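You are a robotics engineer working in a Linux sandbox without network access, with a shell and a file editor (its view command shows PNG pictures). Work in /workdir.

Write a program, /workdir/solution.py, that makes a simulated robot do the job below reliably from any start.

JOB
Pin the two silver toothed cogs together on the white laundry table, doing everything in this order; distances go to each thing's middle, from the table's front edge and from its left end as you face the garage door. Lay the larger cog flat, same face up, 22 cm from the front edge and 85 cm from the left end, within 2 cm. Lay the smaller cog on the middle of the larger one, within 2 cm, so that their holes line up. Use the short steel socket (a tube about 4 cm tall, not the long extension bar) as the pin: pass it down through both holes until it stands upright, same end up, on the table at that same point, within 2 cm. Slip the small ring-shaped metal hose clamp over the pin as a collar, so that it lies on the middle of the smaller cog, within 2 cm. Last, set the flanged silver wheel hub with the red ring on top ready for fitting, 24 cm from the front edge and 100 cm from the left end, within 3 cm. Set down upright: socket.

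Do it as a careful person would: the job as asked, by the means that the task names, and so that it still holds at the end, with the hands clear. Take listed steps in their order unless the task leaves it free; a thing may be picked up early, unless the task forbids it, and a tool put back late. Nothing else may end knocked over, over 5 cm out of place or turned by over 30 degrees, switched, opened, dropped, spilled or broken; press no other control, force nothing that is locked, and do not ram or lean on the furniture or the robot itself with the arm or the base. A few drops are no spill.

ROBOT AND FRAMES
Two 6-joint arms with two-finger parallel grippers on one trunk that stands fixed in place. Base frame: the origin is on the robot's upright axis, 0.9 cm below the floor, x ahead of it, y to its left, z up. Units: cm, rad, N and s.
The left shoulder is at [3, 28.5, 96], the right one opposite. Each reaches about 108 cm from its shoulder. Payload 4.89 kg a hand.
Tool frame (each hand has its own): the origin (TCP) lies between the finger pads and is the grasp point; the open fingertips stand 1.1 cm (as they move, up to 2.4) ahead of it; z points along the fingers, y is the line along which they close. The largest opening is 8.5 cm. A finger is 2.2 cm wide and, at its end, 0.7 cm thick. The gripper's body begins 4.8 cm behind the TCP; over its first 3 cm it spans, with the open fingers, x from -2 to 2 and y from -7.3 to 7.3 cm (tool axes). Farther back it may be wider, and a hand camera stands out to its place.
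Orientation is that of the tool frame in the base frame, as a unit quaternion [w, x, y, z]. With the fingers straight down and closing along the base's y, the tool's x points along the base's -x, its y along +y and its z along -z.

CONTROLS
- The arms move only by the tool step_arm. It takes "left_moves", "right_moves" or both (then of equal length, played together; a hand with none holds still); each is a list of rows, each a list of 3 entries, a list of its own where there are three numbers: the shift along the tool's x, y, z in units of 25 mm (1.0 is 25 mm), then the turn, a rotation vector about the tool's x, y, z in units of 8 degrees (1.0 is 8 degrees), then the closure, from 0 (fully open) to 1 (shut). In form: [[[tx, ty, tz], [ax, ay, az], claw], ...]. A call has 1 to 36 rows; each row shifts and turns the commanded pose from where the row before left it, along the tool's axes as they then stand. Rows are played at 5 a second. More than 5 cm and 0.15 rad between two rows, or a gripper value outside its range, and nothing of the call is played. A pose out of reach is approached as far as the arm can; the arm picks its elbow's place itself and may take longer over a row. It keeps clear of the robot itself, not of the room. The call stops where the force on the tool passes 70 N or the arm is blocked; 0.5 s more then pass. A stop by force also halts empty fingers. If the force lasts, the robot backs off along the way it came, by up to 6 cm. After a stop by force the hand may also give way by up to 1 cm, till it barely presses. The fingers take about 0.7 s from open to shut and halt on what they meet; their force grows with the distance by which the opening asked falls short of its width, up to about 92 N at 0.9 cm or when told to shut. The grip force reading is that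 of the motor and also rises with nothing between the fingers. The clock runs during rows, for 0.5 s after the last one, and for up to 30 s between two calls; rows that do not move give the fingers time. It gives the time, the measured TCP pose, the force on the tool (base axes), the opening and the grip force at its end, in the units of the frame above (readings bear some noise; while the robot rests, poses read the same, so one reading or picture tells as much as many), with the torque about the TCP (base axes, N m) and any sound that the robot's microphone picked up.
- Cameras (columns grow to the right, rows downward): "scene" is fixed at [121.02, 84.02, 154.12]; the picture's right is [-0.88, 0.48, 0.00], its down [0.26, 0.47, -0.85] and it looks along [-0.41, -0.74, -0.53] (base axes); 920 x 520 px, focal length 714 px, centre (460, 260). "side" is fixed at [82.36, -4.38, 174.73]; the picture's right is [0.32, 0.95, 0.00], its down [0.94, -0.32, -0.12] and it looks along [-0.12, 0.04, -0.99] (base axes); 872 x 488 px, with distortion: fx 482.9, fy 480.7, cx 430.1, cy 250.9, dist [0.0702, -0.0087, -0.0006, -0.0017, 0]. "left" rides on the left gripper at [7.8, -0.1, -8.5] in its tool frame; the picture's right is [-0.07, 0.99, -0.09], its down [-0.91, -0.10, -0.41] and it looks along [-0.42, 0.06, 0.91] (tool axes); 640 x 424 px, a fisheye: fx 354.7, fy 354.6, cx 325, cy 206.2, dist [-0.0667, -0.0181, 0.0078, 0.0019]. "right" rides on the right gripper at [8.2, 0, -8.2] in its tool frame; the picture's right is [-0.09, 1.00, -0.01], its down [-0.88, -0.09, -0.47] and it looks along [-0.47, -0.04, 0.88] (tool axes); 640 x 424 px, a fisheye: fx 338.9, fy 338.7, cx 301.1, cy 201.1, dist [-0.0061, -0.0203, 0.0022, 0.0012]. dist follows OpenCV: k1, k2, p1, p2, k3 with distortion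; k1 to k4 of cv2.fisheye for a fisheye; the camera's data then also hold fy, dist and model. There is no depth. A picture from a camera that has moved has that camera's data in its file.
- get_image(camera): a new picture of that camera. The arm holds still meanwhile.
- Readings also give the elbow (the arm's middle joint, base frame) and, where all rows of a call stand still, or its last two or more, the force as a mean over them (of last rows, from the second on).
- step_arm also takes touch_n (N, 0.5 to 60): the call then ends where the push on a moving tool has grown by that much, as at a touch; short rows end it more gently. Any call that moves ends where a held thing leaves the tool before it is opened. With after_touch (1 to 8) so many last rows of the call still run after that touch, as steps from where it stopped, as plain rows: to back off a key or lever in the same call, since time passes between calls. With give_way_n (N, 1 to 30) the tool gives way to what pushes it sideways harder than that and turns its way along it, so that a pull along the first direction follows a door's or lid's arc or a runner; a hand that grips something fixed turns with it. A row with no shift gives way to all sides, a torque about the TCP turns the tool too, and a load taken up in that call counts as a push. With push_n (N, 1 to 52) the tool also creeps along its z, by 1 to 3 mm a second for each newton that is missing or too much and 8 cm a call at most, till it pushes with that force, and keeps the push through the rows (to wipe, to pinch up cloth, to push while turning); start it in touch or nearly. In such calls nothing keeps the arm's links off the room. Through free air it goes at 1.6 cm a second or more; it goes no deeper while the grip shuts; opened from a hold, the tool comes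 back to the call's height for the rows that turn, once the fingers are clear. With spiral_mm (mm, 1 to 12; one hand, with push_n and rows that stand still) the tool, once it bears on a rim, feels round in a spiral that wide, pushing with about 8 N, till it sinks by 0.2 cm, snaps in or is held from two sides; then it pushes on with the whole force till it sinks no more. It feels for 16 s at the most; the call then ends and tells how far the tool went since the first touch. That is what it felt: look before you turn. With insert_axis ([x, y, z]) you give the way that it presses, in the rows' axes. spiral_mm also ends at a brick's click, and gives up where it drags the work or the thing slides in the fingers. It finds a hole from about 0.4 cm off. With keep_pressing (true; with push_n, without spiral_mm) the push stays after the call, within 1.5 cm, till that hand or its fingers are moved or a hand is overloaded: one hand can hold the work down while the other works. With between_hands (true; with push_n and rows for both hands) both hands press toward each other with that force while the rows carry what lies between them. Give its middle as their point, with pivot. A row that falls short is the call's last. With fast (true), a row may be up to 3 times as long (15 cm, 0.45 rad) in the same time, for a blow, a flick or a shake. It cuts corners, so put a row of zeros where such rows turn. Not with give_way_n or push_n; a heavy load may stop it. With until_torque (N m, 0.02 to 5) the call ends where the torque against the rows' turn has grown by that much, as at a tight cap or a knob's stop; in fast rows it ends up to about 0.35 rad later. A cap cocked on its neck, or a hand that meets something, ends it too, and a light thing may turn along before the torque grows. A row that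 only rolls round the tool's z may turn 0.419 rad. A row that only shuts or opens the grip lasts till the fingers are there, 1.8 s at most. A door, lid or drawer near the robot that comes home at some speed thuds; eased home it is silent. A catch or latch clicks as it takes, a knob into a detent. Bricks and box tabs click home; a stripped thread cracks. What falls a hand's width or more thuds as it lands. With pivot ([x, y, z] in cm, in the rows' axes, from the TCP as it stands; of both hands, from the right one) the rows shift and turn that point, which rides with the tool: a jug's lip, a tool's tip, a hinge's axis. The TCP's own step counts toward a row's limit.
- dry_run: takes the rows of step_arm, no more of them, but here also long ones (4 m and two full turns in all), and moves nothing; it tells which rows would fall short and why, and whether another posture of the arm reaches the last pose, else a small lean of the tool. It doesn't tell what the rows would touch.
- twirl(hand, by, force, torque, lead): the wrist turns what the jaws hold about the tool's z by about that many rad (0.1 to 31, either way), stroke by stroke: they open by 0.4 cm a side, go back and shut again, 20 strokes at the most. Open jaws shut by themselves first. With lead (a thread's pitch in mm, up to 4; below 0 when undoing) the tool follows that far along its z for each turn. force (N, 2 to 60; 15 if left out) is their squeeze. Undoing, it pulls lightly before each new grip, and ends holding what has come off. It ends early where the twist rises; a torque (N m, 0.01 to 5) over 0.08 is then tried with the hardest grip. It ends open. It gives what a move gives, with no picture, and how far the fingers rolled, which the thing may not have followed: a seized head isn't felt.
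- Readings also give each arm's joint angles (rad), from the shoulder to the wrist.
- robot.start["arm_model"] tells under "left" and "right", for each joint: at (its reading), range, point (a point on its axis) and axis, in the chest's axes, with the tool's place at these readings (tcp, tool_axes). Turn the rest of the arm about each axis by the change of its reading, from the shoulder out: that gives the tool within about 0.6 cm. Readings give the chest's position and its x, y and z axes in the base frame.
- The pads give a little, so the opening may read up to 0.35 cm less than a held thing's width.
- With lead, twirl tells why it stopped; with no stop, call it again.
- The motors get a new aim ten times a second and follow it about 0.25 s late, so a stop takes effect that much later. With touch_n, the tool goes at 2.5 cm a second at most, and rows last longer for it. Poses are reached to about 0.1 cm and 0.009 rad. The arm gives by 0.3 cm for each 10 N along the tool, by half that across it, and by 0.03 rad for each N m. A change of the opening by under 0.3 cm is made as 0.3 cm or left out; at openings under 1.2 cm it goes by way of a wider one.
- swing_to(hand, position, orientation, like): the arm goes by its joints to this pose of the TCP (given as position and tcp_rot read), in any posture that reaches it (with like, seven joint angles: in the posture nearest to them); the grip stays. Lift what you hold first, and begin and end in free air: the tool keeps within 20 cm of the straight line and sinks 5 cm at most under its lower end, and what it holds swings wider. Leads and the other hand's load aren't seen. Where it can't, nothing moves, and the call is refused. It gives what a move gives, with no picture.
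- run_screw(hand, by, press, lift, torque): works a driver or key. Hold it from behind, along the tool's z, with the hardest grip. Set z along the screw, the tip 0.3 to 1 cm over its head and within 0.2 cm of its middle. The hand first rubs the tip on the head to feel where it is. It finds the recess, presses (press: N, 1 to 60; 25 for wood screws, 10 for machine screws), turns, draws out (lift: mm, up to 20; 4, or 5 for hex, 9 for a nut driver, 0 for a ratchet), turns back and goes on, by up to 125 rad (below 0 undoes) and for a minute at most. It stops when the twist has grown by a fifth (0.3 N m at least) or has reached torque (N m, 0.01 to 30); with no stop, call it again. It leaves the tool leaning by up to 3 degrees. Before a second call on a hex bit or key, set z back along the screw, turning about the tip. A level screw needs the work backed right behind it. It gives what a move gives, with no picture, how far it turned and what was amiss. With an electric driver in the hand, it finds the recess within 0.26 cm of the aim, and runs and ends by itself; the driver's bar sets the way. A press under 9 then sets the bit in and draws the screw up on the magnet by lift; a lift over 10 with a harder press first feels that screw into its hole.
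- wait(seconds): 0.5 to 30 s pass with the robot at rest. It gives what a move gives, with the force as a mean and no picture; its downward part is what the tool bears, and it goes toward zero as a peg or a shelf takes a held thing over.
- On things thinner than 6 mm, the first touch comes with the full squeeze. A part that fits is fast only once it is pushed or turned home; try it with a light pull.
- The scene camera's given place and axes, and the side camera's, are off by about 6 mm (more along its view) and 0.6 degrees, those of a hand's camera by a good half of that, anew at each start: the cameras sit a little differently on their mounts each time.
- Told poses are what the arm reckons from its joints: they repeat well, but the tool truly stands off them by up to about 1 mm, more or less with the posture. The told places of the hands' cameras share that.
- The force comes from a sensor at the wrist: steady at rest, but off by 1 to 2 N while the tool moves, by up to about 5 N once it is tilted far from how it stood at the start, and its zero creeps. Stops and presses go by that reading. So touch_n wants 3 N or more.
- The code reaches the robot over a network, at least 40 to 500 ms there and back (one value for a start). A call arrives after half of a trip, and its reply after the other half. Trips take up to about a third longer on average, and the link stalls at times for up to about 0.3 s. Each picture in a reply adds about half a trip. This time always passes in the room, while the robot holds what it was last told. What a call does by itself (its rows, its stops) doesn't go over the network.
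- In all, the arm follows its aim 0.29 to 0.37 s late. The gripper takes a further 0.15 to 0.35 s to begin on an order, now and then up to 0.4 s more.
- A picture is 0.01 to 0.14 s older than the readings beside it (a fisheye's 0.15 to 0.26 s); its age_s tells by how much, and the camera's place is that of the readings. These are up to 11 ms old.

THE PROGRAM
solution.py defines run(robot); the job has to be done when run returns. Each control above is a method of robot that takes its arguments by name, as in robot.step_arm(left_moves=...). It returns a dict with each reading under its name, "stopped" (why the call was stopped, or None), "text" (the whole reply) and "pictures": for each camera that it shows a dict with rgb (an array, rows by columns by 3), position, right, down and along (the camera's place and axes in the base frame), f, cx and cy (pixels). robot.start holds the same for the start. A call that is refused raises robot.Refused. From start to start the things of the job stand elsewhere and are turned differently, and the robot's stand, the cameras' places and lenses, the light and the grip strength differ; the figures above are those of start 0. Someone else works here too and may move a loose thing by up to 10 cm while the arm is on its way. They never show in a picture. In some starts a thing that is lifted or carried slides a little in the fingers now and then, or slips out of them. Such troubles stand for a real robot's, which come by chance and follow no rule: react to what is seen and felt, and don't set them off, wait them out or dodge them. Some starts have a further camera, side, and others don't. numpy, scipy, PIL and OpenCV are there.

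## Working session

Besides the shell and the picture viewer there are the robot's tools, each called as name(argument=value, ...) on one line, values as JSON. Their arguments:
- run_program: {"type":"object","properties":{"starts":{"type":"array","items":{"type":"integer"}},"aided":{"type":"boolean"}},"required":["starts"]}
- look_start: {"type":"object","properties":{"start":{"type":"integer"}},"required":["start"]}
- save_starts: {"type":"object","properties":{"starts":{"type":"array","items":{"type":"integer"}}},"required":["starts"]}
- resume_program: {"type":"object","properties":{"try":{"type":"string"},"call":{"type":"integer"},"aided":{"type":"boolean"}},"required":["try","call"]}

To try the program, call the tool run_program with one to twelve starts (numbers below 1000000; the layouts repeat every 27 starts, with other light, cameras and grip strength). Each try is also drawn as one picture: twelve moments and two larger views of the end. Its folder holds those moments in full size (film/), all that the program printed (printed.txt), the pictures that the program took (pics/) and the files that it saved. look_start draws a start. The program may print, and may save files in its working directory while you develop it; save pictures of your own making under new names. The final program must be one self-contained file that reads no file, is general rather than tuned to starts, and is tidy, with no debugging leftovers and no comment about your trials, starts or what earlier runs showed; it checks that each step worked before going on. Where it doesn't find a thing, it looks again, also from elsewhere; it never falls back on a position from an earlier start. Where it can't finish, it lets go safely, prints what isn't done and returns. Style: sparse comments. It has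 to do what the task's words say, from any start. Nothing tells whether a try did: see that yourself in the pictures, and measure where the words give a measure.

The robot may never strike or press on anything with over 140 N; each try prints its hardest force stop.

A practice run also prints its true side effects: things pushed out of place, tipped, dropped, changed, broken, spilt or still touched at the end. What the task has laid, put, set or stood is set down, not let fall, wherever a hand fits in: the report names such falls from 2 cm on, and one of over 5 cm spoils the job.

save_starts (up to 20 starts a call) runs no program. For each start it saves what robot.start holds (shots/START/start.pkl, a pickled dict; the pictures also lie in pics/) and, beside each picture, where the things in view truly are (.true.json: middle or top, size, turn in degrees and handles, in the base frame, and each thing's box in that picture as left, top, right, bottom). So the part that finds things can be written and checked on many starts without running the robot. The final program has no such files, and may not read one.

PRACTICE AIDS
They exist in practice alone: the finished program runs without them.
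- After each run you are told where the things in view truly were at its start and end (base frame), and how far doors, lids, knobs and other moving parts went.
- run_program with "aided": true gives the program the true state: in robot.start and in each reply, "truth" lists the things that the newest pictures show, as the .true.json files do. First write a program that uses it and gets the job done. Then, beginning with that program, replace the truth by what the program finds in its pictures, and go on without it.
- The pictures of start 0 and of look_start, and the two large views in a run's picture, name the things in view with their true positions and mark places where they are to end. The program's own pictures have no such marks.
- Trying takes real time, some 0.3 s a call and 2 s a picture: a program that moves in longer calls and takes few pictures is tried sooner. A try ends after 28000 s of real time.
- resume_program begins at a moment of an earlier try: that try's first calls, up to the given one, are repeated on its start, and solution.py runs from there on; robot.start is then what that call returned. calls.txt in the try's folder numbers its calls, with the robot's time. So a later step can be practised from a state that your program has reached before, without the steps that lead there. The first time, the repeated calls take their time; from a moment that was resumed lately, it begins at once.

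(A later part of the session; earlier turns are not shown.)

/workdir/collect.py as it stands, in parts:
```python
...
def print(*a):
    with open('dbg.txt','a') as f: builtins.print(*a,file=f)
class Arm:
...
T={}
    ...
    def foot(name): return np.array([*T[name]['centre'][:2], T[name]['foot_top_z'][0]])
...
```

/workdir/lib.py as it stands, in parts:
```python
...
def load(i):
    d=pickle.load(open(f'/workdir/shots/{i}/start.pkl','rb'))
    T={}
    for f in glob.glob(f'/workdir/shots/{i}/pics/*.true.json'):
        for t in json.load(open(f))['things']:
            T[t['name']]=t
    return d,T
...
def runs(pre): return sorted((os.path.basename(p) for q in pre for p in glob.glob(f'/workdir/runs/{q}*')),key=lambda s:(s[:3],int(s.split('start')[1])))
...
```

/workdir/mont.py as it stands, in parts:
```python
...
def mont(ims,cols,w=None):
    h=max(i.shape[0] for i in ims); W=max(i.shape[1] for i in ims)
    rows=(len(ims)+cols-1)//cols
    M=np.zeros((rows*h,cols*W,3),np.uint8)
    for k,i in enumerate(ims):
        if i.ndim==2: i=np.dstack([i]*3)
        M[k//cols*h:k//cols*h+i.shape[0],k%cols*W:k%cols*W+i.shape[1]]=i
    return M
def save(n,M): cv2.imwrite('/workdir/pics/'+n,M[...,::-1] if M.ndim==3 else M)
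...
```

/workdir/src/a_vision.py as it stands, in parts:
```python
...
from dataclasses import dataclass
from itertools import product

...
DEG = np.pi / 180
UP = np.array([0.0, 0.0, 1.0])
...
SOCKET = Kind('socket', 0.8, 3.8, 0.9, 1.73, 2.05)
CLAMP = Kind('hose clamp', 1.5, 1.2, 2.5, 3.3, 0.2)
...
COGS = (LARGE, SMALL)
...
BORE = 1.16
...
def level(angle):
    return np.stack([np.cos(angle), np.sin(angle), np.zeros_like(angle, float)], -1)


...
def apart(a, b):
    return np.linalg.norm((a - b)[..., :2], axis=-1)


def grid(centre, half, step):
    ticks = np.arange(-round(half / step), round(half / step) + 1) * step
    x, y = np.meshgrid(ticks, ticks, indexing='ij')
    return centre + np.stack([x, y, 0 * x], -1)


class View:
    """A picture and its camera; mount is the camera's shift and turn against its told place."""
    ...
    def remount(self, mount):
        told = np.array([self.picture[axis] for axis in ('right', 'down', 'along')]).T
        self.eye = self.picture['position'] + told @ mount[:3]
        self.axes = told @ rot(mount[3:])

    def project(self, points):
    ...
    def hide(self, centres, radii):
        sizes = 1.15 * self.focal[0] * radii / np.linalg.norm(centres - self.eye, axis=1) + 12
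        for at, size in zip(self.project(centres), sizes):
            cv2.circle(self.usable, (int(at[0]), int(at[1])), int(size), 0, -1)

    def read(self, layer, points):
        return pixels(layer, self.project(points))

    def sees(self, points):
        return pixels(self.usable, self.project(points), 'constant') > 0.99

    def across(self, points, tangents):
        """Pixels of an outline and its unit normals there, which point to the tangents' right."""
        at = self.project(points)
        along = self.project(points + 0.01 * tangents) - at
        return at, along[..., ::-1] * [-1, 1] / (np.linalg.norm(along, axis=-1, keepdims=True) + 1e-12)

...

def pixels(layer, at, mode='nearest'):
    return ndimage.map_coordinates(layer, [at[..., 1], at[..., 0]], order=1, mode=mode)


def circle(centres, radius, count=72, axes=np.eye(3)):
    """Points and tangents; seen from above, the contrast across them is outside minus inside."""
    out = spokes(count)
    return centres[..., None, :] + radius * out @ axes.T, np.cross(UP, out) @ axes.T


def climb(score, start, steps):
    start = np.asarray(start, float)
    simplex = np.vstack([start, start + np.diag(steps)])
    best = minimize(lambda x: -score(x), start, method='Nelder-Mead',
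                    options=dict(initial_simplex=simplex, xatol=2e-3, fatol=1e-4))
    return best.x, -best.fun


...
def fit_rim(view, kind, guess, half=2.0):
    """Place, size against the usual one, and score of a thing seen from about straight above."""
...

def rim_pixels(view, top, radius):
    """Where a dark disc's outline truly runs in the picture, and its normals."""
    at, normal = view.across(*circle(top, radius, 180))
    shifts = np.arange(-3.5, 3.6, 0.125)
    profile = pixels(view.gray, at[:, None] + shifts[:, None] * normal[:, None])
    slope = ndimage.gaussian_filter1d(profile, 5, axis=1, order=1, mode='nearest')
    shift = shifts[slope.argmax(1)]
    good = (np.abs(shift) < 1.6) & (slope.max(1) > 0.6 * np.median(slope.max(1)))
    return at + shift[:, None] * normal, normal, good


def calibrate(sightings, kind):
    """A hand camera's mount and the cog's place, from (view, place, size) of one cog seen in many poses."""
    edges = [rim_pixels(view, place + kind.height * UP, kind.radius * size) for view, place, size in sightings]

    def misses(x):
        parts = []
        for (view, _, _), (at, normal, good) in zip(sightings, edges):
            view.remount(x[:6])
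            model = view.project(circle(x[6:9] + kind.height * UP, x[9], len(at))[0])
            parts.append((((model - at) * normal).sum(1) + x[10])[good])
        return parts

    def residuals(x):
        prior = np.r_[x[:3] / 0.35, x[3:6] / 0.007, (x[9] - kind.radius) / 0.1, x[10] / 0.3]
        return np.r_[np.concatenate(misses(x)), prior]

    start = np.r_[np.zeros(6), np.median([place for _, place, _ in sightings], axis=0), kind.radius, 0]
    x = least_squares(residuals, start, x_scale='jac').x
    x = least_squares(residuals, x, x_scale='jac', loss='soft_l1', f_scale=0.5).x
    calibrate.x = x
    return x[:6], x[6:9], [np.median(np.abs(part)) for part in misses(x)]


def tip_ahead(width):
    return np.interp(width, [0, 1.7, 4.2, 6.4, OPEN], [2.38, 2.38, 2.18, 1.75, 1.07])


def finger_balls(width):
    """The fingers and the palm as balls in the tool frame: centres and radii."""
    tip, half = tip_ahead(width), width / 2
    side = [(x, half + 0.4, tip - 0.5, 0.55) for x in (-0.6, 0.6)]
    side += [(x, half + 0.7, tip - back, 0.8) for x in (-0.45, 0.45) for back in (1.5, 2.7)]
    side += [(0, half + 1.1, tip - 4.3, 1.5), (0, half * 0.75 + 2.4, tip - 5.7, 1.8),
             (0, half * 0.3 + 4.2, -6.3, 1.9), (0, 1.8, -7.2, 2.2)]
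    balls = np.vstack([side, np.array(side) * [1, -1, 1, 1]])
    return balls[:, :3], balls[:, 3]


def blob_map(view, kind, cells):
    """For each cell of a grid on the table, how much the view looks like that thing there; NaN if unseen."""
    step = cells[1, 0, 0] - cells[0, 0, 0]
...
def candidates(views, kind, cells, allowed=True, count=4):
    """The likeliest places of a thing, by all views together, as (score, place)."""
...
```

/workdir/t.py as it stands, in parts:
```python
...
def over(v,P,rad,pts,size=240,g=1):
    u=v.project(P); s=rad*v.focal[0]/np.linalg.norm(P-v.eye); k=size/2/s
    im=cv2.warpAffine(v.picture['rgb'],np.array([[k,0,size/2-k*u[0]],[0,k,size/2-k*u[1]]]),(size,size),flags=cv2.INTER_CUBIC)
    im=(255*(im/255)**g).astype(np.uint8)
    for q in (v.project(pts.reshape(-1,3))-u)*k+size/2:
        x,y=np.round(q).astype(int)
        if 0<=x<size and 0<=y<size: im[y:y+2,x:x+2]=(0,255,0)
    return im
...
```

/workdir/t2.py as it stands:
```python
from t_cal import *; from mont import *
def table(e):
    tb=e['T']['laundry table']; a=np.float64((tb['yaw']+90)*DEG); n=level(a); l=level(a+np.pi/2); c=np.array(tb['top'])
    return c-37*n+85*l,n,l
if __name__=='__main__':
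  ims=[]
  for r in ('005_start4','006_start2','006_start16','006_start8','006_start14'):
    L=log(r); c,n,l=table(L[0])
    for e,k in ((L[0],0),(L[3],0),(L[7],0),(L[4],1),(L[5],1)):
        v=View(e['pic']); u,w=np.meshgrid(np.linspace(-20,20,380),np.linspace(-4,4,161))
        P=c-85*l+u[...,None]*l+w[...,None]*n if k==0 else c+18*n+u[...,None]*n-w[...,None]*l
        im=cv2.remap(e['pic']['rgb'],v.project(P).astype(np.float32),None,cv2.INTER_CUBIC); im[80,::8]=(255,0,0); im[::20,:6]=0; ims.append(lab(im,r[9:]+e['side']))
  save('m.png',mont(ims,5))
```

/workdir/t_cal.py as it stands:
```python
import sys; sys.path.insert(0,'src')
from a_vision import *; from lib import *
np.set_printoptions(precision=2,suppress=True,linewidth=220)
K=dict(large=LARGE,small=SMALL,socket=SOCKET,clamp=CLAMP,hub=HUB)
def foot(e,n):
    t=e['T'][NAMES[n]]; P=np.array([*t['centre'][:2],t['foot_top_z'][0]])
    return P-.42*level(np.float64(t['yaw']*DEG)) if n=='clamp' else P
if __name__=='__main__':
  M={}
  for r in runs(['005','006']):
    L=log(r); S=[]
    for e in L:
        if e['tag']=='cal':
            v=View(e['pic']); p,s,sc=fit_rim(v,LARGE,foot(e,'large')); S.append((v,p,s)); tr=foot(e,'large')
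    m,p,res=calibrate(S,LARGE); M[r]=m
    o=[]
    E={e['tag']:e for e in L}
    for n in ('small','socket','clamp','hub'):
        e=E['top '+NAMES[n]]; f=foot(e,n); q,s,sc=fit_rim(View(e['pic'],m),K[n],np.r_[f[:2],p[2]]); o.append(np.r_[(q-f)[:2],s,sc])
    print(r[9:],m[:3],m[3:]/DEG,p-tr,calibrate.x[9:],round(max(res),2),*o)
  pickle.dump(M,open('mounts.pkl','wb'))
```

View /workdir/pics/m.png

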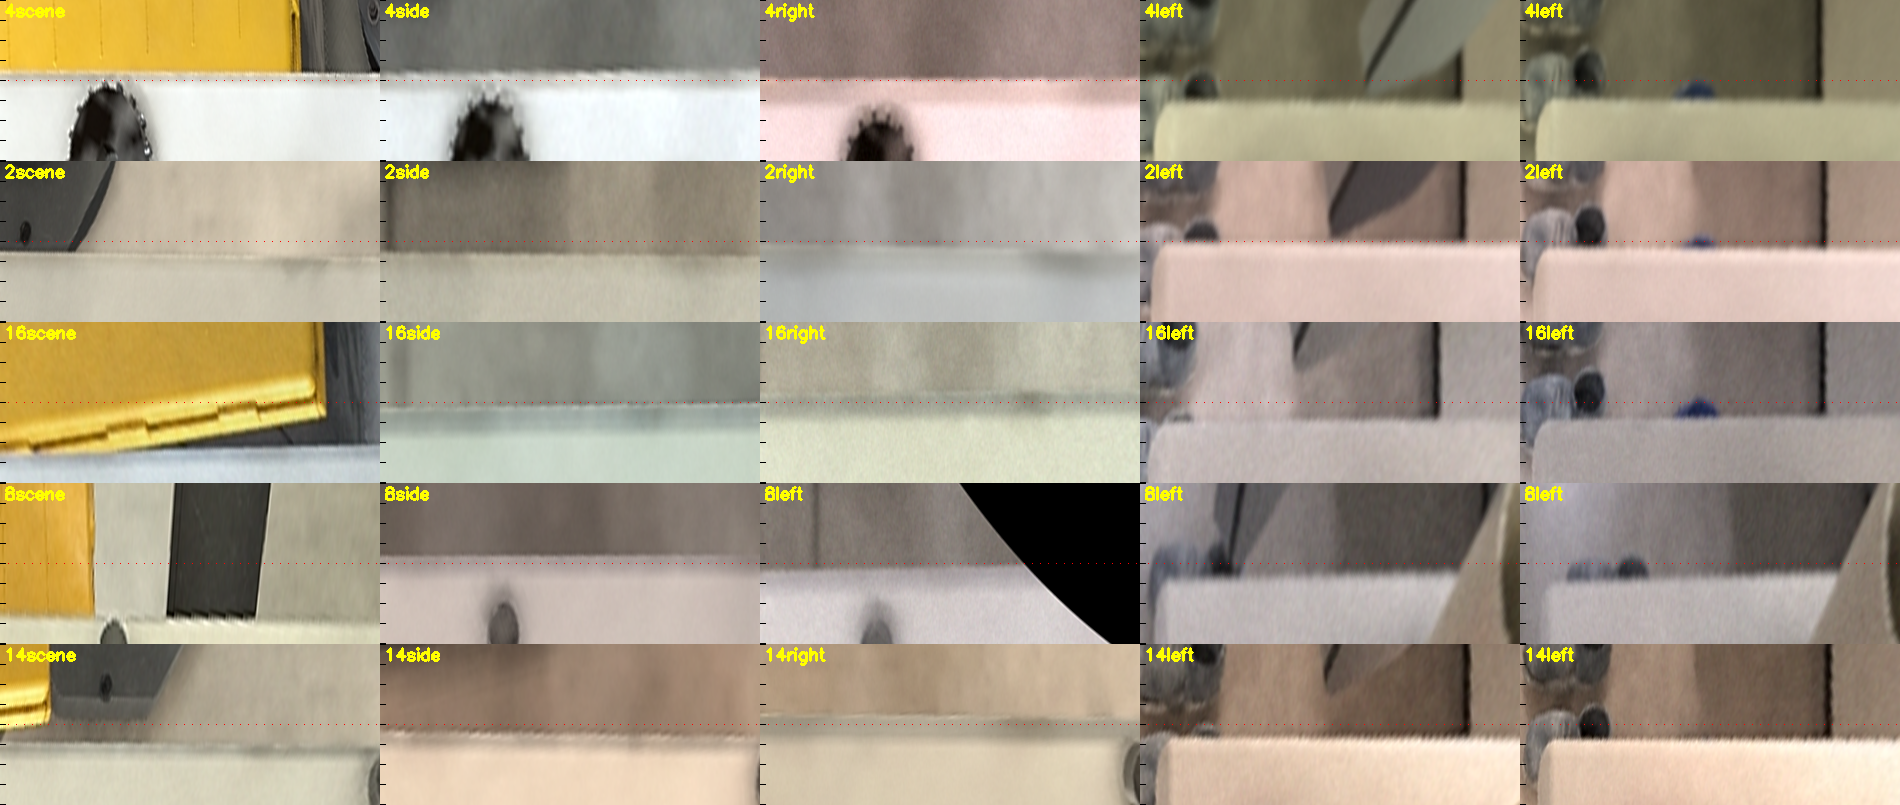

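```bash
cd /workdir; cat >> src/a_vision.py <<'E'


def edge_marks(views, centre, half=100, step=0.4):
    """Places, directions and weights of the pictures' edges, laid onto the table's plane."""
    cells = grid(centre, half, step)
    marks = []
    for view in views:
        at = view.project(cells).astype(np.float32)
        flat = cv2.GaussianBlur(cv2.remap(view.rgb, at, None, cv2.INTER_LINEAR), (0, 0), 0.7)
        dx, dy = np.gradient(flat, axis=(0, 1))
        doubled = sum(part * cv2.GaussianBlur(layer.sum(2), (0, 0), 1.5)
                      for part, layer in ((1, dx * dx - dy * dy), (2j, dx * dy)))
        strength = np.sqrt(np.abs(doubled) / 3)
        steep = apart(cells, view.eye) < 2 * (view.eye[2] - centre[2])
        keep = (strength > 0.007) & (strength > 0.6 * ndimage.maximum_filter(strength, 7))
        keep &= ndimage.binary_erosion(view.sees(cells), iterations=6) & steep
        marks.append((cells[keep], np.angle(doubled[keep]) / 2, np.tanh(strength[keep] / 0.02)))
    return [np.concatenate(part) for part in zip(*marks)]


def line_votes(marks, normal, start, end, along=None):
    """Edge length square to the angle normal, for each cm from start to end in that direction (or along)."""
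    places, angles, weights = marks
    weights = weights * np.exp(-(np.sin(angles - normal) / 0.1) ** 2)
    offsets = places @ level(normal if along is None else along)
    votes, bins = np.histogram(offsets, np.arange(start, max(end, start + 2)), weights=weights)
    return bins[:-1] + 0.5, ndimage.gaussian_filter1d(votes, 0.8) * 0.16


def front_edge(marks, places):
    """The angle that points into the table, and how far along it the front edge lies."""
    centre = np.mean(places, axis=0)
    lines = []
    for inward in np.arctan2(centre[1], centre[0]) + np.arange(-60, 60, 0.5) * DEG:
        nearest = np.min(places @ level(inward))
        offsets, votes = line_votes(marks, inward, nearest - 35, nearest + 3)
        lines.append((votes.max(), inward, offsets[votes.argmax()]))
    return max(lines)


def left_end(marks, inward, front, centre):
    """How far to the left a line runs back from the front edge, with no front edge beyond it."""
    left = inward + np.pi / 2
    depth = marks[0] @ level(inward) - front
    start = centre @ level(left) + 30
    offsets, votes = line_votes([m[(depth > 0) & (depth < 55)] for m in marks], left, start, start + 110)
    _, rim = line_votes([m[np.abs(depth) < 2] for m in marks], inward, start, start + 110, along=left)
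    beyond = np.array([rim[k + 3:k + 28].sum() for k in range(len(rim))])
    votes = votes - beyond / 2
    left_end.second = votes[np.abs(offsets - offsets[votes.argmax()]) > 5].max()
    return votes.max(), offsets[votes.argmax()]


def edge_offset(view, spot, outward, bevel=1.2):
    """How far outward of spot the table's rounded edge ends, or None."""
    out, along = level(outward), level(outward + np.pi / 2)
    offsets = np.arange(-3.5, 3.5, 0.05)
    points = spot + offsets[:, None, None] * out + np.arange(-10, 10, 0.1)[:, None] * along
    seen = view.sees(points).all(0).reshape(10, -1).all(1)
    if seen.sum() < 3:
        return None
    strips = cv2.remap(view.rgb, view.project(points).astype(np.float32), None, cv2.INTER_LINEAR)
    strips = strips.reshape(len(offsets), 10, -1, 3).mean(2)[:, seen]
    slope = np.linalg.norm(ndimage.gaussian_filter1d(strips, 1.5, axis=0, order=1), axis=2)
    profile = np.sqrt(slope).mean(1) ** 2
    floor = np.median(profile)
    peaks = (profile == ndimage.maximum_filter1d(profile, 13)) & (profile > max(2.5 * floor, 0.3 * profile.max()))
    peaks &= offsets < offsets[profile.argmax()] + 1.6 * bevel
    if not peaks.any():
        return None
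    offset = offsets[peaks][-1]
    slant = max(0.0, np.arctan2(offset - (view.eye - spot) @ out, view.eye[2] - spot[2]))
    return offset + bevel * (1 - np.tan(np.pi / 4 - slant / 2))
E
cat > t_edge.py <<'E'
from t2 import *
import time
def mv(e,m=np.zeros(6)):
    v=View(e['pic'],m)
    if 'R' in e:
        c,r=finger_balls(e['width']); v.hide(e['p']+c@e['R'].T,r)
    return v
if __name__=='__main__':
  for r in runs(['005','006']):
    L=log(r); c,n,l=table(L[0]); t=time.time()
    F={k:foot(L[7],k) for k in K}
    V=[mv(e) for e in L if e['tag']=='over' or e['side']=='scene']
    P=np.array([F[k] for k in('large','small','hub')]); ce=P.mean(0)
    v,a,o=front_edge(edge_marks(V,ce,70),P)
    g=c-85*l
    C=[mv(e) for e in L if e['tag']=='corner']
    v2,o2=left_end(edge_marks(C,ce+70*l,70),a,o,ce)
    out=[v,(a-np.arctan2(n[1],n[0]))/DEG,o-g@level(a),v2,left_end.second,o2-(c+20*n)@level(a+np.pi/2)]
    eo=[edge_offset(x,g,a+np.pi) for x in V[1:]]+[edge_offset(x,c+14*n,a+np.pi/2) for x in C]
    cells=grid(ce,45,.25); ok=(cells@n>c@n+1)&(cells@n<c@n+58); s=[]
    for k in('hub','large','small','clamp','socket'):
        f=candidates(V,K[k],cells,ok); ok=ok&(apart(cells,F[k])>K[k].room+1.2); s.append(f'{k} {f[0][0]:.2f}/{f[1][0]:.2f} {apart(f[0][1],F[k]):.1f}')
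    print(r[9:],np.array(out),np.array(eo,float),*s)
E
python3 t_edge.py
```

```text
0 [131.12   0.34  -0.23  20.02   0.26  -0.77] [  nan  0.1  -0.59 -0.72] hub 0.60/0.15 0.6 large 0.54/0.44 0.8 small 0.63/0.12 0.9 clamp 0.71/0.27 0.9 socket 0.53/0.21 0.8
4 [157.45  -0.01   0.4   31.9    3.22  -1.37] [-0.05  0.05 -0.56 -0.5 ] hub 0.56/0.16 0.6 large 0.74/0.48 0.5 small 0.74/0.16 0.3 clamp 0.69/0.28 0.2 socket 0.61/0.27 0.0
6 [136.6   -0.42   1.68  37.78   2.27   0.16] [-0.    0.05  0.12  0.04] hub 0.65/0.28 1.3 large 0.34/0.27 1.6 small 0.29/0.12 2.4 clamp 0.48/0.24 1.6 socket 0.45/0.38 0.5
1 [155.27  -0.57   0.33  27.44   0.6   -1.17] [-0.    0.55 -0.2  -0.18] hub 0.56/0.24 0.8 large 0.57/0.37 1.1 small 0.53/0.11 1.3 clamp 0.41/0.30 0.6 socket 0.51/0.30 0.6
2 [99.12 -0.8   0.34 33.7   4.69  0.07] [-0.15 -0.3   0.36  0.13] hub 0.84/0.29 0.2 large 0.72/0.41 0.3 small 0.69/0.13 0.6 clamp 0.69/0.27 0.1 socket 0.66/0.28 0.3
3 [94.66  0.93  0.61 45.42  3.33 -1.51] [  nan  0.25 -0.57 -0.41] hub 0.45/0.14 0.3 large 0.59/0.39 0.2 small 0.61/0.10 0.3 clamp 0.69/0.26 0.4 socket 0.30/0.28 0.9
5 [127.21  -0.07   0.75  18.35   0.27   0.04] [ nan 0.15 0.22 0.2 ] hub 0.88/0.33 0.4 large 0.64/0.41 0.4 small 0.66/0.09 0.5 clamp 0.67/0.28 0.1 socket 0.58/0.31 0.2
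7 [146.81   0.67   0.67  25.43   0.34  -0.19] [  nan  0.8   0.26 -0.23] hub 0.43/0.13 0.6 large 0.28/0.25 2.2 small 0.33/0.11 2.5 clamp 0.56/0.27 0.7 socket 0.34/0.30 1.9
8 [117.8    0.55   1.42  20.04   0.81  -0.5 ] [-0.3  -0.14 -0.06 -0.15] hub 0.37/0.16 1.3 large 0.28/0.26 1.7 small 0.40/0.11 0.5 clamp 0.48/0.26 1.3 socket 0.35/0.33 17.0
9 [163.35   0.23   0.06  11.53   1.66  -0.75] [ 0.45  0.55 -0.35 -0.43] hub 0.90/0.15 0.7 large 0.69/0.43 0.4 small 0.70/0.14 0.6 clamp 0.73/0.28 0.7 socket 0.90/0.32 0.4
10 [189.82  -0.1    1.12  36.29   1.43  -0.75] [ 0.1   0.05 -0.45 -0.43] hub 0.77/0.28 0.3 large 0.56/0.34 0.6 small 0.49/0.13 0.7 clamp 0.56/0.22 0.6 socket 0.67/0.30 0.3
11 [150.55  -0.08   0.45  34.15   3.85   0.11] [0.3  0.5  0.41 0.5 ] hub 0.58/0.14 0.6 large 0.64/0.41 0.8 small 0.67/0.17 0.7 clamp 0.84/0.25 0.7 socket 0.31/0.28 1.0
12 [104.12   0.52   0.49  45.55   2.    -0.76] [  nan  0.3  -0.31 -0.39] hub 0.39/0.32 0.4 large 0.57/0.29 0.1 small 0.52/0.11 0.7 clamp 0.61/0.31 0.8 socket 0.39/0.37 38.3
14 [144.56   0.2    0.45  37.53   0.29  -0.88] [ 0.35  0.45 -0.14 -0.27] hub 0.37/0.30 0.7 large 0.68/0.38 0.4 small 0.72/0.20 0.5 clamp 0.72/0.31 0.4 socket 0.37/0.34 22.5
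16 [148.76   0.44   0.29  19.09   3.88  -0.5 ] [ 0.2   0.35 -0.44 -0.34] hub 0.37/0.25 1.1 large 0.53/0.29 0.8 small 0.51/0.13 0.9 clamp 0.48/0.32 0.6 socket 0.32/0.30 1.2
```

```bash
cd /workdir; python3 - <<'E'
s=open('src/a_vision.py').read()
s=s.replace("from itertools import product","from functools import cached_property\nfrom itertools import product")
s=s.replace("    left_end.second = votes[np.abs(offsets - offsets[votes.argmax()]) > 5].max()\n","")
a=s.index("def rim_pixels"); b=s.index("def tip_ahead")
s=s[:a]+'''def calibrate(sightings, kind):
    """A hand camera's mount, a thing's place and the worst miss in pixels, from (view, place, size) in many poses."""
    rims = [view.across(*circle(place + kind.height * UP, kind.radius * size, 8)) for view, place, size in sightings]
    size_weight = 1.0 if kind in COGS else 0.05

    def misses(x):
        rows = []
        for (view, _, _), (at, normal) in zip(sightings, rims):
            view.remount(x[:6])
            model = view.project(circle(x[6:9] + kind.height * UP, x[9], 8)[0])
            miss = ((model - at) * normal).sum(1) + x[10]
            rows.append(miss - (1 - size_weight) * miss.mean())
        return np.concatenate(rows)

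    def residuals(x):
        return np.r_[misses(x) / 0.4, x[:3] / 0.3, x[3:6] / 0.006, (x[9] / kind.radius - 1) / 0.02, x[10] / 0.2]

    start = np.r_[np.zeros(6), sightings[-1][1], kind.radius, 0]
    x = least_squares(residuals, start, x_scale='jac').x
    calibrate.x = x  # DEV
    return x[:6], x[6:9], np.abs(misses(x)).max()


def outline(kind, toward_eye):
    """Points and tangents of the edges that show of an upright thing, from its foot."""
    outer, inner = {SOCKET: (0.82, 0.6), CLAMP: (1.6, 1.45)}.get(kind, (kind.radius, BORE))
    slope = toward_eye * [1, 1, 0] / toward_eye[2]
    parts = [circle(kind.height * UP, radius, 48) for radius in (outer, inner)]
    for radius, side in ((outer, 1), (inner, -1)):
        points, tangents = circle(np.zeros(3), radius, 48)
        at_top = points * (1 - kind.height / toward_eye[2]) + slope * kind.height
        shows = (side * (apart(at_top, 0) - radius) > 0.08) & (side * points @ slope > 0)
        parts.append((points[shows], tangents[shows]))
    return [np.concatenate(part) for part in zip(*parts)]


def fit_outline(view, kind, guess, half):
    """Place and score of an upright thing by its edges, whatever lies behind it."""
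    points, tangents = outline(kind, view.eye - guess)
    places = grid(guess, half, 0.1).reshape(-1, 3)
    place = places[view.agreement(places[:, None] + points, tangents).argmax()]
    points, tangents = outline(kind, view.eye - place)
    x, score = climb(lambda x: view.agreement(place + [*x, 0] + points, tangents), [0, 0], [0.05, 0.05])
    return place + [*x, 0], score


def housing_angle(view, place):
    """The direction from the hose clamp's ring to its screw housing, and the score for it."""
    long, short = np.linspace(-0.7, 0.7, 12), np.linspace(1.7, 2.3, 6)
    box = [(2.38, y, 0, 1) for y in long] + [(x, y, 1, 0) for x in short for y in (-0.85, 0.85)]
    box += [(x, 1.35, 1, 0) for x in short[:4]] + [(2.15, y, 0, 1) for y in (1.0, 1.1, 1.2, 1.3)]
    x, y, dx, dy = np.array(box).T[..., None]
    angles = np.arange(0, 360, 1.5) * DEG
    out, side = level(angles)[:, None], level(angles + np.pi / 2)[:, None]
    scores = view.agreement(place + 1.05 * UP + x * out + y * side, dx * out + dy * side)
    scores = ndimage.gaussian_filter1d(scores, 1.5, mode='wrap')
    return angles[scores.argmax()], scores.max()


'''+s[b:]
s=s.replace('''

def pixels(''','''
    @cached_property
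    def edges(self):
        """Sharp edges as complex numbers of size up to 1, at twice the angle of their normals."""
        light = np.sqrt(self.gray + 0.04)
        down, right = np.gradient(light - cv2.GaussianBlur(light, (0, 0), 4))
        slope = right + 1j * down
        return ndimage.gaussian_filter(slope ** 2 / (np.abs(slope) + 1e-6) / (np.abs(slope) + 0.015), 0.9)

    def agreement(self, points, tangents):
        at, normal = self.across(points, tangents)
        return (pixels(self.edges, at, 'constant') * (normal @ [1, -1j]) ** 2).real.mean(-1)


def pixels(''')
open('src/a_vision.py','w').write(s)
E
cat > t_out.py <<'E'
from t_edge import *; from t import over
M=pickle.load(open('mounts.pkl','rb'))
ims=[]
for r in ['005_start0','005_start4']+[f'006_start{i}' for i in (2,3,8,11,12,9,5)]:
    E={e['tag']:e for e in log(r)}; o=[]
    for tg,n in (('placed','small'),('placed','socket'),('placed','clamp'),('near','large'),('near','small'),('near','socket'),('near','clamp'),('over','small'),('over','socket'),('over','clamp')):
        e=E[tg+' '+NAMES[n]]; v=View(e['pic'],M[r]); f=foot(e,n); p,sc=fit_outline(v,K[n],f,3)
        o.append('%5.2f %5.2f %.2f|'%(*(p-f)[:2],sc)); ims.append(over(v,p+K[n].height/2*UP,max(3,K[n].room+.7),p+outline(K[n],v.eye-p)[0],170))
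    e=E['top '+NAMES['clamp']]; v=View(e['pic'],M[r]); p,_,_=fit_rim(v,CLAMP,foot(e,'clamp')); a,sc=housing_angle(v,p)
    print(r[9:].ljust(2),*o,round((a/DEG-e['T'][NAMES['clamp']]['yaw']+180)%360-180),round(sc,2))
save('m.png',mont(ims[:50],10))
E
python3 t_out.py
```

```text
0  -0.02 -0.16 0.33| -0.02 -0.01 0.58| -0.09 -0.06 0.49| -0.01 -0.02 0.37|  0.03  0.02 0.35|  0.01 -0.08 0.51| -0.12 -0.07 0.41| -0.01 -0.04 0.43| -0.03 -0.07 0.37| -0.12 -0.06 0.47| 0 0.2
4  -0.04  0.08 0.33|  0.02 -0.04 0.50|  0.01  0.14 0.63| -0.07 -0.02 0.34| -0.04  0.01 0.35| -0.10 -0.01 0.35| -0.09 -0.09 0.34| -0.05  0.02 0.39| -0.10 -0.06 0.41|  0.02  0.09 0.34| 2 0.22
2  -0.13  0.00 0.33| -0.02  0.09 0.56| -0.13  0.04 0.65| -0.02  0.07 0.35|  0.02  0.11 0.30| -0.07  0.13 0.40| -0.02  0.25 0.37| -0.09  0.13 0.41| -0.08  0.11 0.34| -0.10  0.16 0.47| 0 0.16
3  -0.16  0.08 0.32| -0.19  0.06 0.51| -0.23  0.11 0.64| -0.12  0.12 0.36| -0.21  0.14 0.31| -0.17  0.11 0.39| -0.03  0.07 0.42| -0.18  0.02 0.34| -0.22  0.04 0.32| -0.18  0.03 0.36| 2 0.31
8  -0.00 -0.03 0.31|  0.08  0.08 0.60|  0.03  0.10 0.64|  0.00  0.07 0.27| -0.06  0.10 0.29| -0.09  0.28 0.35|  0.08  0.17 0.31|  0.05  0.06 0.30|  0.04  0.07 0.33|  0.08  0.13 0.35| 1 0.23
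11  0.07 -0.03 0.35| -0.03 -0.07 0.51|  0.11  0.02 0.66|  0.13 -0.01 0.32|  0.08 -0.02 0.34|  0.10  0.01 0.39|  0.14 -0.02 0.41|  0.05 -0.01 0.37|  0.08 -0.02 0.40|  0.15 -0.05 0.42| -3 0.27
12 -0.07 -0.03 0.32| -0.03  0.07 0.52| -0.06  0.05 0.67| -0.02  0.06 0.40| -0.10  0.10 0.35| -0.04  0.01 0.33| -0.09 -0.07 0.40| -0.05  0.05 0.42| -0.02  0.01 0.50| -0.13  0.07 0.43| 0 0.16
9  -0.02  0.10 0.32|  0.01 -0.01 0.55| -0.05 -0.09 0.64| -0.09  0.05 0.35| -0.04 -0.01 0.34| -0.02  0.03 0.47| -0.14 -0.19 0.39| -0.04 -0.04 0.41|  0.14  0.06 0.37| -0.01 -0.05 0.40| 0 0.25
5  -0.02  0.01 0.37| -0.10  0.07 0.56| -0.11  0.06 0.66| -0.16 -0.08 0.30|  0.01 -0.06 0.33| -0.15 -0.04 0.35| -0.12 -0.10 0.33| -0.08  0.01 0.39| -0.08 -0.01 0.33| -0.12 -0.08 0.39| 2 0.23
```

```bash
cd /workdir && ls && cat collect.py
```

```text
collect.py
geo.py
kin.py
lib.py
mont.py
mounts.pkl
pics
runs
shots
solution.py
src
start0
t.py
t2.py
t_cal.py
t_edge.py
t_first.py
t_out.py
view.py
import pickle
import cv2
import numpy as np
from scipy.spatial.transform import Rotation

UP = np.array([0.0, 0.0, 1.0])
DEG = np.pi / 180
OPEN = 8.53
def rot(v): return cv2.Rodrigues(np.asarray(v, float))[0]
def rotvec(R): return Rotation.from_matrix(R).as_rotvec()
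def attitude(heading, tilt): return rot([0, 0, heading]) @ rot([0, -tilt, 0]) @ np.diag([1.0, -1, -1])
def level(a): return np.array([np.cos(a), np.sin(a), 0.0])
def tip_ahead(w): return np.interp(w, [0, 1.7, 4.2, 6.4, OPEN], [2.38, 2.38, 2.18, 1.75, 1.07])
LOG=[]
import builtins
def print(*a):
    with open('dbg.txt','a') as f: builtins.print(*a,file=f)
class Arm:
    def __init__(self, robot, side):
        self.robot, self.side = robot, side
        self.sign = 1 if side == 'right' else -1
        m = robot.start['arm_model'][side]
        chest = np.array(robot.start['chest position'])
        self.points = np.array(m['point']) + chest
        self.axes, self.at, self.range = np.array(m['axis']), np.array(m['at']), np.array(m['range'])
        self.tcp, self.tool = np.array(m['tcp']) + chest, np.array(m['tool_axes']).T
        self.claw = 0.0
        self.read(robot.start)
        self.aim_p, self.aim_R = self.p, self.R
    def read(self, reply):
        self.reply = reply
        self.p = np.array(reply[self.side + '_position'])
        self.R = Rotation.from_quat(np.roll(reply[self.side + '_tcp_rot'], -1)).as_matrix()
        self.width = reply[self.side + '_grip_width']
        self.force = np.array(reply[self.side + '_force'])
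    def bearing(self, p):
        v = p - self.points[0]
        return np.arctan2(v[1], v[0])
    def twist(self, p, heading):
        return (self.sign * (heading - self.bearing(p)) + 10 * DEG) % (2 * np.pi) - 10 * DEG
    def heading(self, p, twist):
        return self.bearing(p) + self.sign * twist
    def forward(self, q):
        R, t, axes, points = np.eye(3), np.zeros(3), [], []
        for axis, point, turn in zip(self.axes, self.points, q - self.at):
            axes.append(R @ axis); points.append(R @ point + t)
            step = rot(axis * turn)
            t, R = t + R @ (point - step @ point), R @ step
        p, axes = R @ self.tcp + t, np.array(axes)
        return p, R @ self.tool, np.vstack([np.cross(axes, p - np.array(points)).T, 30 * axes.T])
    def reaches(self, p, heading, tilt, bend=0.3):
        R = attitude(heading, tilt)
        q = np.array([self.sign * self.bearing(p) - 0.17, 0.7, 0, 1.2, 1.9, 1.57, 2.97 - self.twist(p, heading)])
        for _ in range(25):
            now, axes, J = self.forward(q)
            miss = np.r_[p - now, 30 * rotvec(R @ axes.T)]
            if np.linalg.norm(miss) < 0.05:
                return bend < q[3] < 2.4 and abs(q[6]) < 2.93 and 0.4 < q[5] < 2.7
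            step = J.T @ np.linalg.solve(J @ J.T + 0.5 * np.eye(6), miss)
            q += step * min(1, 0.4 / np.abs(step).max())
            q[3] = max(q[3], 0.1)
        return False
    def play(self, rows, **options):
        self.read(self.robot.step_arm(**{self.side + '_moves': rows}, **options))
        return self.reply['stopped']
    def move(self, *stops, pace=4.0, **options):
        p, R = self.aim_p, self.aim_R
        heading = np.arctan2(R[0, 1], -R[1, 1])
        tilt = np.arctan2(R[2, 0], -R[2, 2])
        path = [(p, R)]
        for to, new_heading, new_tilt in stops:
            twist, new_twist = self.twist(p, heading), self.twist(to, new_heading)
            turn = self.heading(to, new_twist) - self.heading(p, twist)
            n = int(max(np.linalg.norm(to - p) / pace, np.hypot(turn, new_tilt - tilt) / 0.12)) + 1
            for s in np.arange(1, n + 1) / n:
                at = p + s * (to - p)
                path.append((at, attitude(self.heading(at, twist + s * (new_twist - twist)), tilt + s * (new_tilt - tilt))))
            p, heading, tilt = to, new_heading, new_tilt
        for k in range(0, len(path) - 1, 36):
            part = path[k:k + 37]
            rows = [[(A.T @ (b - a) / 2.5).tolist(), (rotvec(A.T @ B) / (8 * DEG)).tolist(), self.claw]
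                    for (a, A), (b, B) in zip(part, part[1:])]
            stopped = self.play(rows, **options)
            if stopped:
                print('   stopped',stopped,self.p,self.force)
                self.aim_p, self.aim_R = self.p, self.R
                return stopped
            self.aim_p, self.aim_R = part[-1]
            if np.linalg.norm(self.p-self.aim_p)>.3: print('   SHORT',self.p-self.aim_p); self.aim_p, self.aim_R = self.p, self.R
            self.aim_p = self.aim_p + 0.3 * (self.p - self.aim_p)
            self.aim_R = rot(0.3 * rotvec(self.R @ self.aim_R.T)) @ self.aim_R
    def grip(self, width):
        self.claw = float(np.clip(1 - width / OPEN, 0, 1))
        return self.play([[[0, 0, 0], [0, 0, 0], self.claw]])
    def look(self, tag):
        r = self.robot.get_image(camera=self.side)
        c = dict(r['pictures'][self.side]); c['rgb'] = cv2.imencode('.png', c['rgb'])[1]
        LOG.append(dict(tag=tag, side=self.side, pic=c, truth=r.get('truth'), p=self.p, R=self.R, width=self.width))
        for t in r['truth']: T[t['name']] = t
    def view_pose(self, spot, dist, heading, tilt, off=(0,0)):
        R = attitude(heading, tilt)
        d = np.array([-0.43+off[0], off[1], 0.9]); d/=np.linalg.norm(d)
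        return spot - R @ (np.array([8.1, 0, -8.3]) + dist * d), heading, tilt
T={}
def run(robot):
    try: job(robot)
    finally: pickle.dump(LOG, open('log.pkl', 'wb'))
def job(robot):
    for t in robot.start['truth']: T[t['name']] = t
    for n,c in robot.start['pictures'].items():
        c=dict(c); c['rgb'] = cv2.imencode('.png', c['rgb'])[1]
        LOG.append(dict(tag='start',side=n,pic=c,truth=robot.start['truth']))
    left, right = Arm(robot, 'left'), Arm(robot, 'right')
    tb = T['laundry table']; a = (tb['yaw'] + 90) * DEG; n = level(a); l = level(a + np.pi / 2); c = np.array(tb['top']); z = c[2]
    corner = c - 37 * n + 85 * l
    goal, hubgoal = corner + 22 * n - 85 * l, corner + 24 * n - 100 * l
    arm = min((left, right), key=lambda k: np.linalg.norm(goal - k.points[0]))
    for spot, tw, tl in ((corner + 12 * n - 22 * l, 170, 0), (corner + 25 * n - 8 * l, 170, -15)):
        for back in range(0,60,4):
            s = spot - back*level(left.bearing(spot))
            pose = left.view_pose(s, 52, left.heading(s, tw * DEG), tl * DEG)
            if left.reaches(*pose): break
        print('corner look',back,pose)
        left.move(pose); left.look('corner')
    idle = left if arm is right else right
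    park = idle.points[0] + 50 * level(-idle.sign * 25 * DEG) + UP * 22
    idle.move((park, idle.heading(park, 170 * DEG), 0))
    for spot, tw, tl in ((corner + 22 * n - 70 * l, 170, -5), (corner + 22 * n - 95 * l, 170, -5)):
        for back in range(0,60,4):
            s = spot - back*level(arm.bearing(spot))
            pose = arm.view_pose(s, 48, arm.heading(s, tw * DEG), tl * DEG)
            if arm.reaches(*pose): break
        print('over look',back,pose)
        arm.move(pose); arm.look('over')
    def foot(name): return np.array([*T[name]['centre'][:2], T[name]['foot_top_z'][0]])
    for tw, tl, dist, off in ((200, -15, 21, (0,0)), (170, 20, 28, (0,0)), (130, 0, 30, (-.2,.4)), (90, 0, 20, (0,-.3)), (50, 30, 22, (-.2,.2)), (15, 0, 20, (0,0)), (15, 40, 22, (0,0)),(15,25,38,(0,0))):
        s = foot('large greasy cog')
        pose = arm.view_pose(s, dist, arm.heading(s, tw * DEG), tl * DEG, off)
        ok=arm.reaches(*pose); print('cal',tw,tl,ok,pose[0][2]-z)
        if ok:
            arm.move(pose); arm.look('cal')
    for name, width, opening, height, dest, carry in (('large greasy cog', 7.9, OPEN, 0.15, lambda: goal, 2), ('small greasy cog', 6.3, 7.4, 0.2, lambda: foot('large greasy cog') + .9 * UP, 2.2),
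            ('ten mm socket', 1.7, 3.5, 2.0, lambda: foot('small greasy cog') - .9 * UP, 2.8), ('hose clamp', 3.1, 4.8, 0.25, lambda: foot('ten mm socket') + 1.8 * UP, 4.5), ('wheel hub', 5.1, 7.5, 1.8, lambda: hubgoal, 2)):
        s = foot(name)
        arm.grip(OPEN)
        for tl in range(25,60,5):
            pose = arm.view_pose(s, 21, arm.heading(s, 15 * DEG), tl * DEG)
            if arm.reaches(*pose): break
        arm.move(pose); arm.look('top ' + name)
        s = foot(name); to = dest()
        heading = arm.heading(s, 15 * DEG)
        if name == 'hose clamp':
            kk = min((0,90,180,270), key=lambda k: (arm.twist(s, (T[name]['yaw'] + k) * DEG) - 10 * DEG) % (2 * np.pi))
            heading=(T[name]['yaw'] + kk) * DEG
            if kk%180==0: s = s - .45 * level(T[name]['yaw'] * DEG)
            else:
                width=4.0; opening=5.6; to=to+.45*level(arm.heading(to, 15 * DEG)-kk*DEG)
        h2 = arm.heading(to, 15 * DEG)
        for tl in range(0, 60, 5):
            tilt = tl * DEG
            def tcp(q, h): return q + UP * (height + 1.1 * np.sin(tilt)) - attitude(h, tilt)[:, 2] * tip_ahead(width) + level(h)*np.tan(tilt)*(2 if name=='wheel hub' else .3)
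            if all(arm.reaches(tcp(q, h) + 6 * UP, h, tilt) for q, h in ((s, heading), (to, h2))): break
        g, d = tcp(s, heading), tcp(to, h2)
        print(name, 'tilt', tl)
        arm.move((g + 6 * UP, heading, tilt)); arm.grip(opening); arm.look('hover ' + name)
        if name!='wheel hub': arm.move((g + 2.5 * UP, heading, tilt)); arm.look('near ' + name)
        arm.move((g, heading, tilt), pace=0.5, touch_n=6)
        arm.grip(width - 0.7); print('  width', arm.width, arm.reply[arm.side + '_finger_force'], arm.force)
        arm.look('gripped ' + name)
        arm.move((g + carry * UP, heading, tilt), pace=1); arm.look('lifted ' + name); print('  lifted', T[name], s)
        over = d + (carry - to[2] + z) * UP
        arm.move((over - 7*level(h2), h2, tilt), pace=2); arm.look('beside ' + name)
        arm.move((over, h2, tilt), pace=2); arm.look('over ' + name); print('  over', T[name], to, arm.width)
        arm.move((d - 0.4 * UP, h2, tilt), pace=0.2, touch_n=4); print('  down', arm.p - d)
        if name == 'ten mm socket' and arm.p[2] - d[2] > .4:
            arm.look('stuck')
            arm.play([[[0,0,0],[0,0,0],arm.claw]]*20, push_n=6, spiral_mm=3, insert_axis=(arm.R.T @ -UP).tolist())
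            print('  spiral', arm.p - d, arm.reply['text'][-500:]); arm.aim_p, arm.aim_R = arm.p, arm.R
        arm.look('down ' + name)
        arm.grip(opening)
        arm.move((arm.aim_p + 6.5 * UP, h2, tilt), pace=2)
        arm.grip(OPEN)
        arm.move(arm.view_pose(to, 21, h2, 25 * DEG)); arm.look('placed ' + name)
        print('  placed', T[name], to)
```

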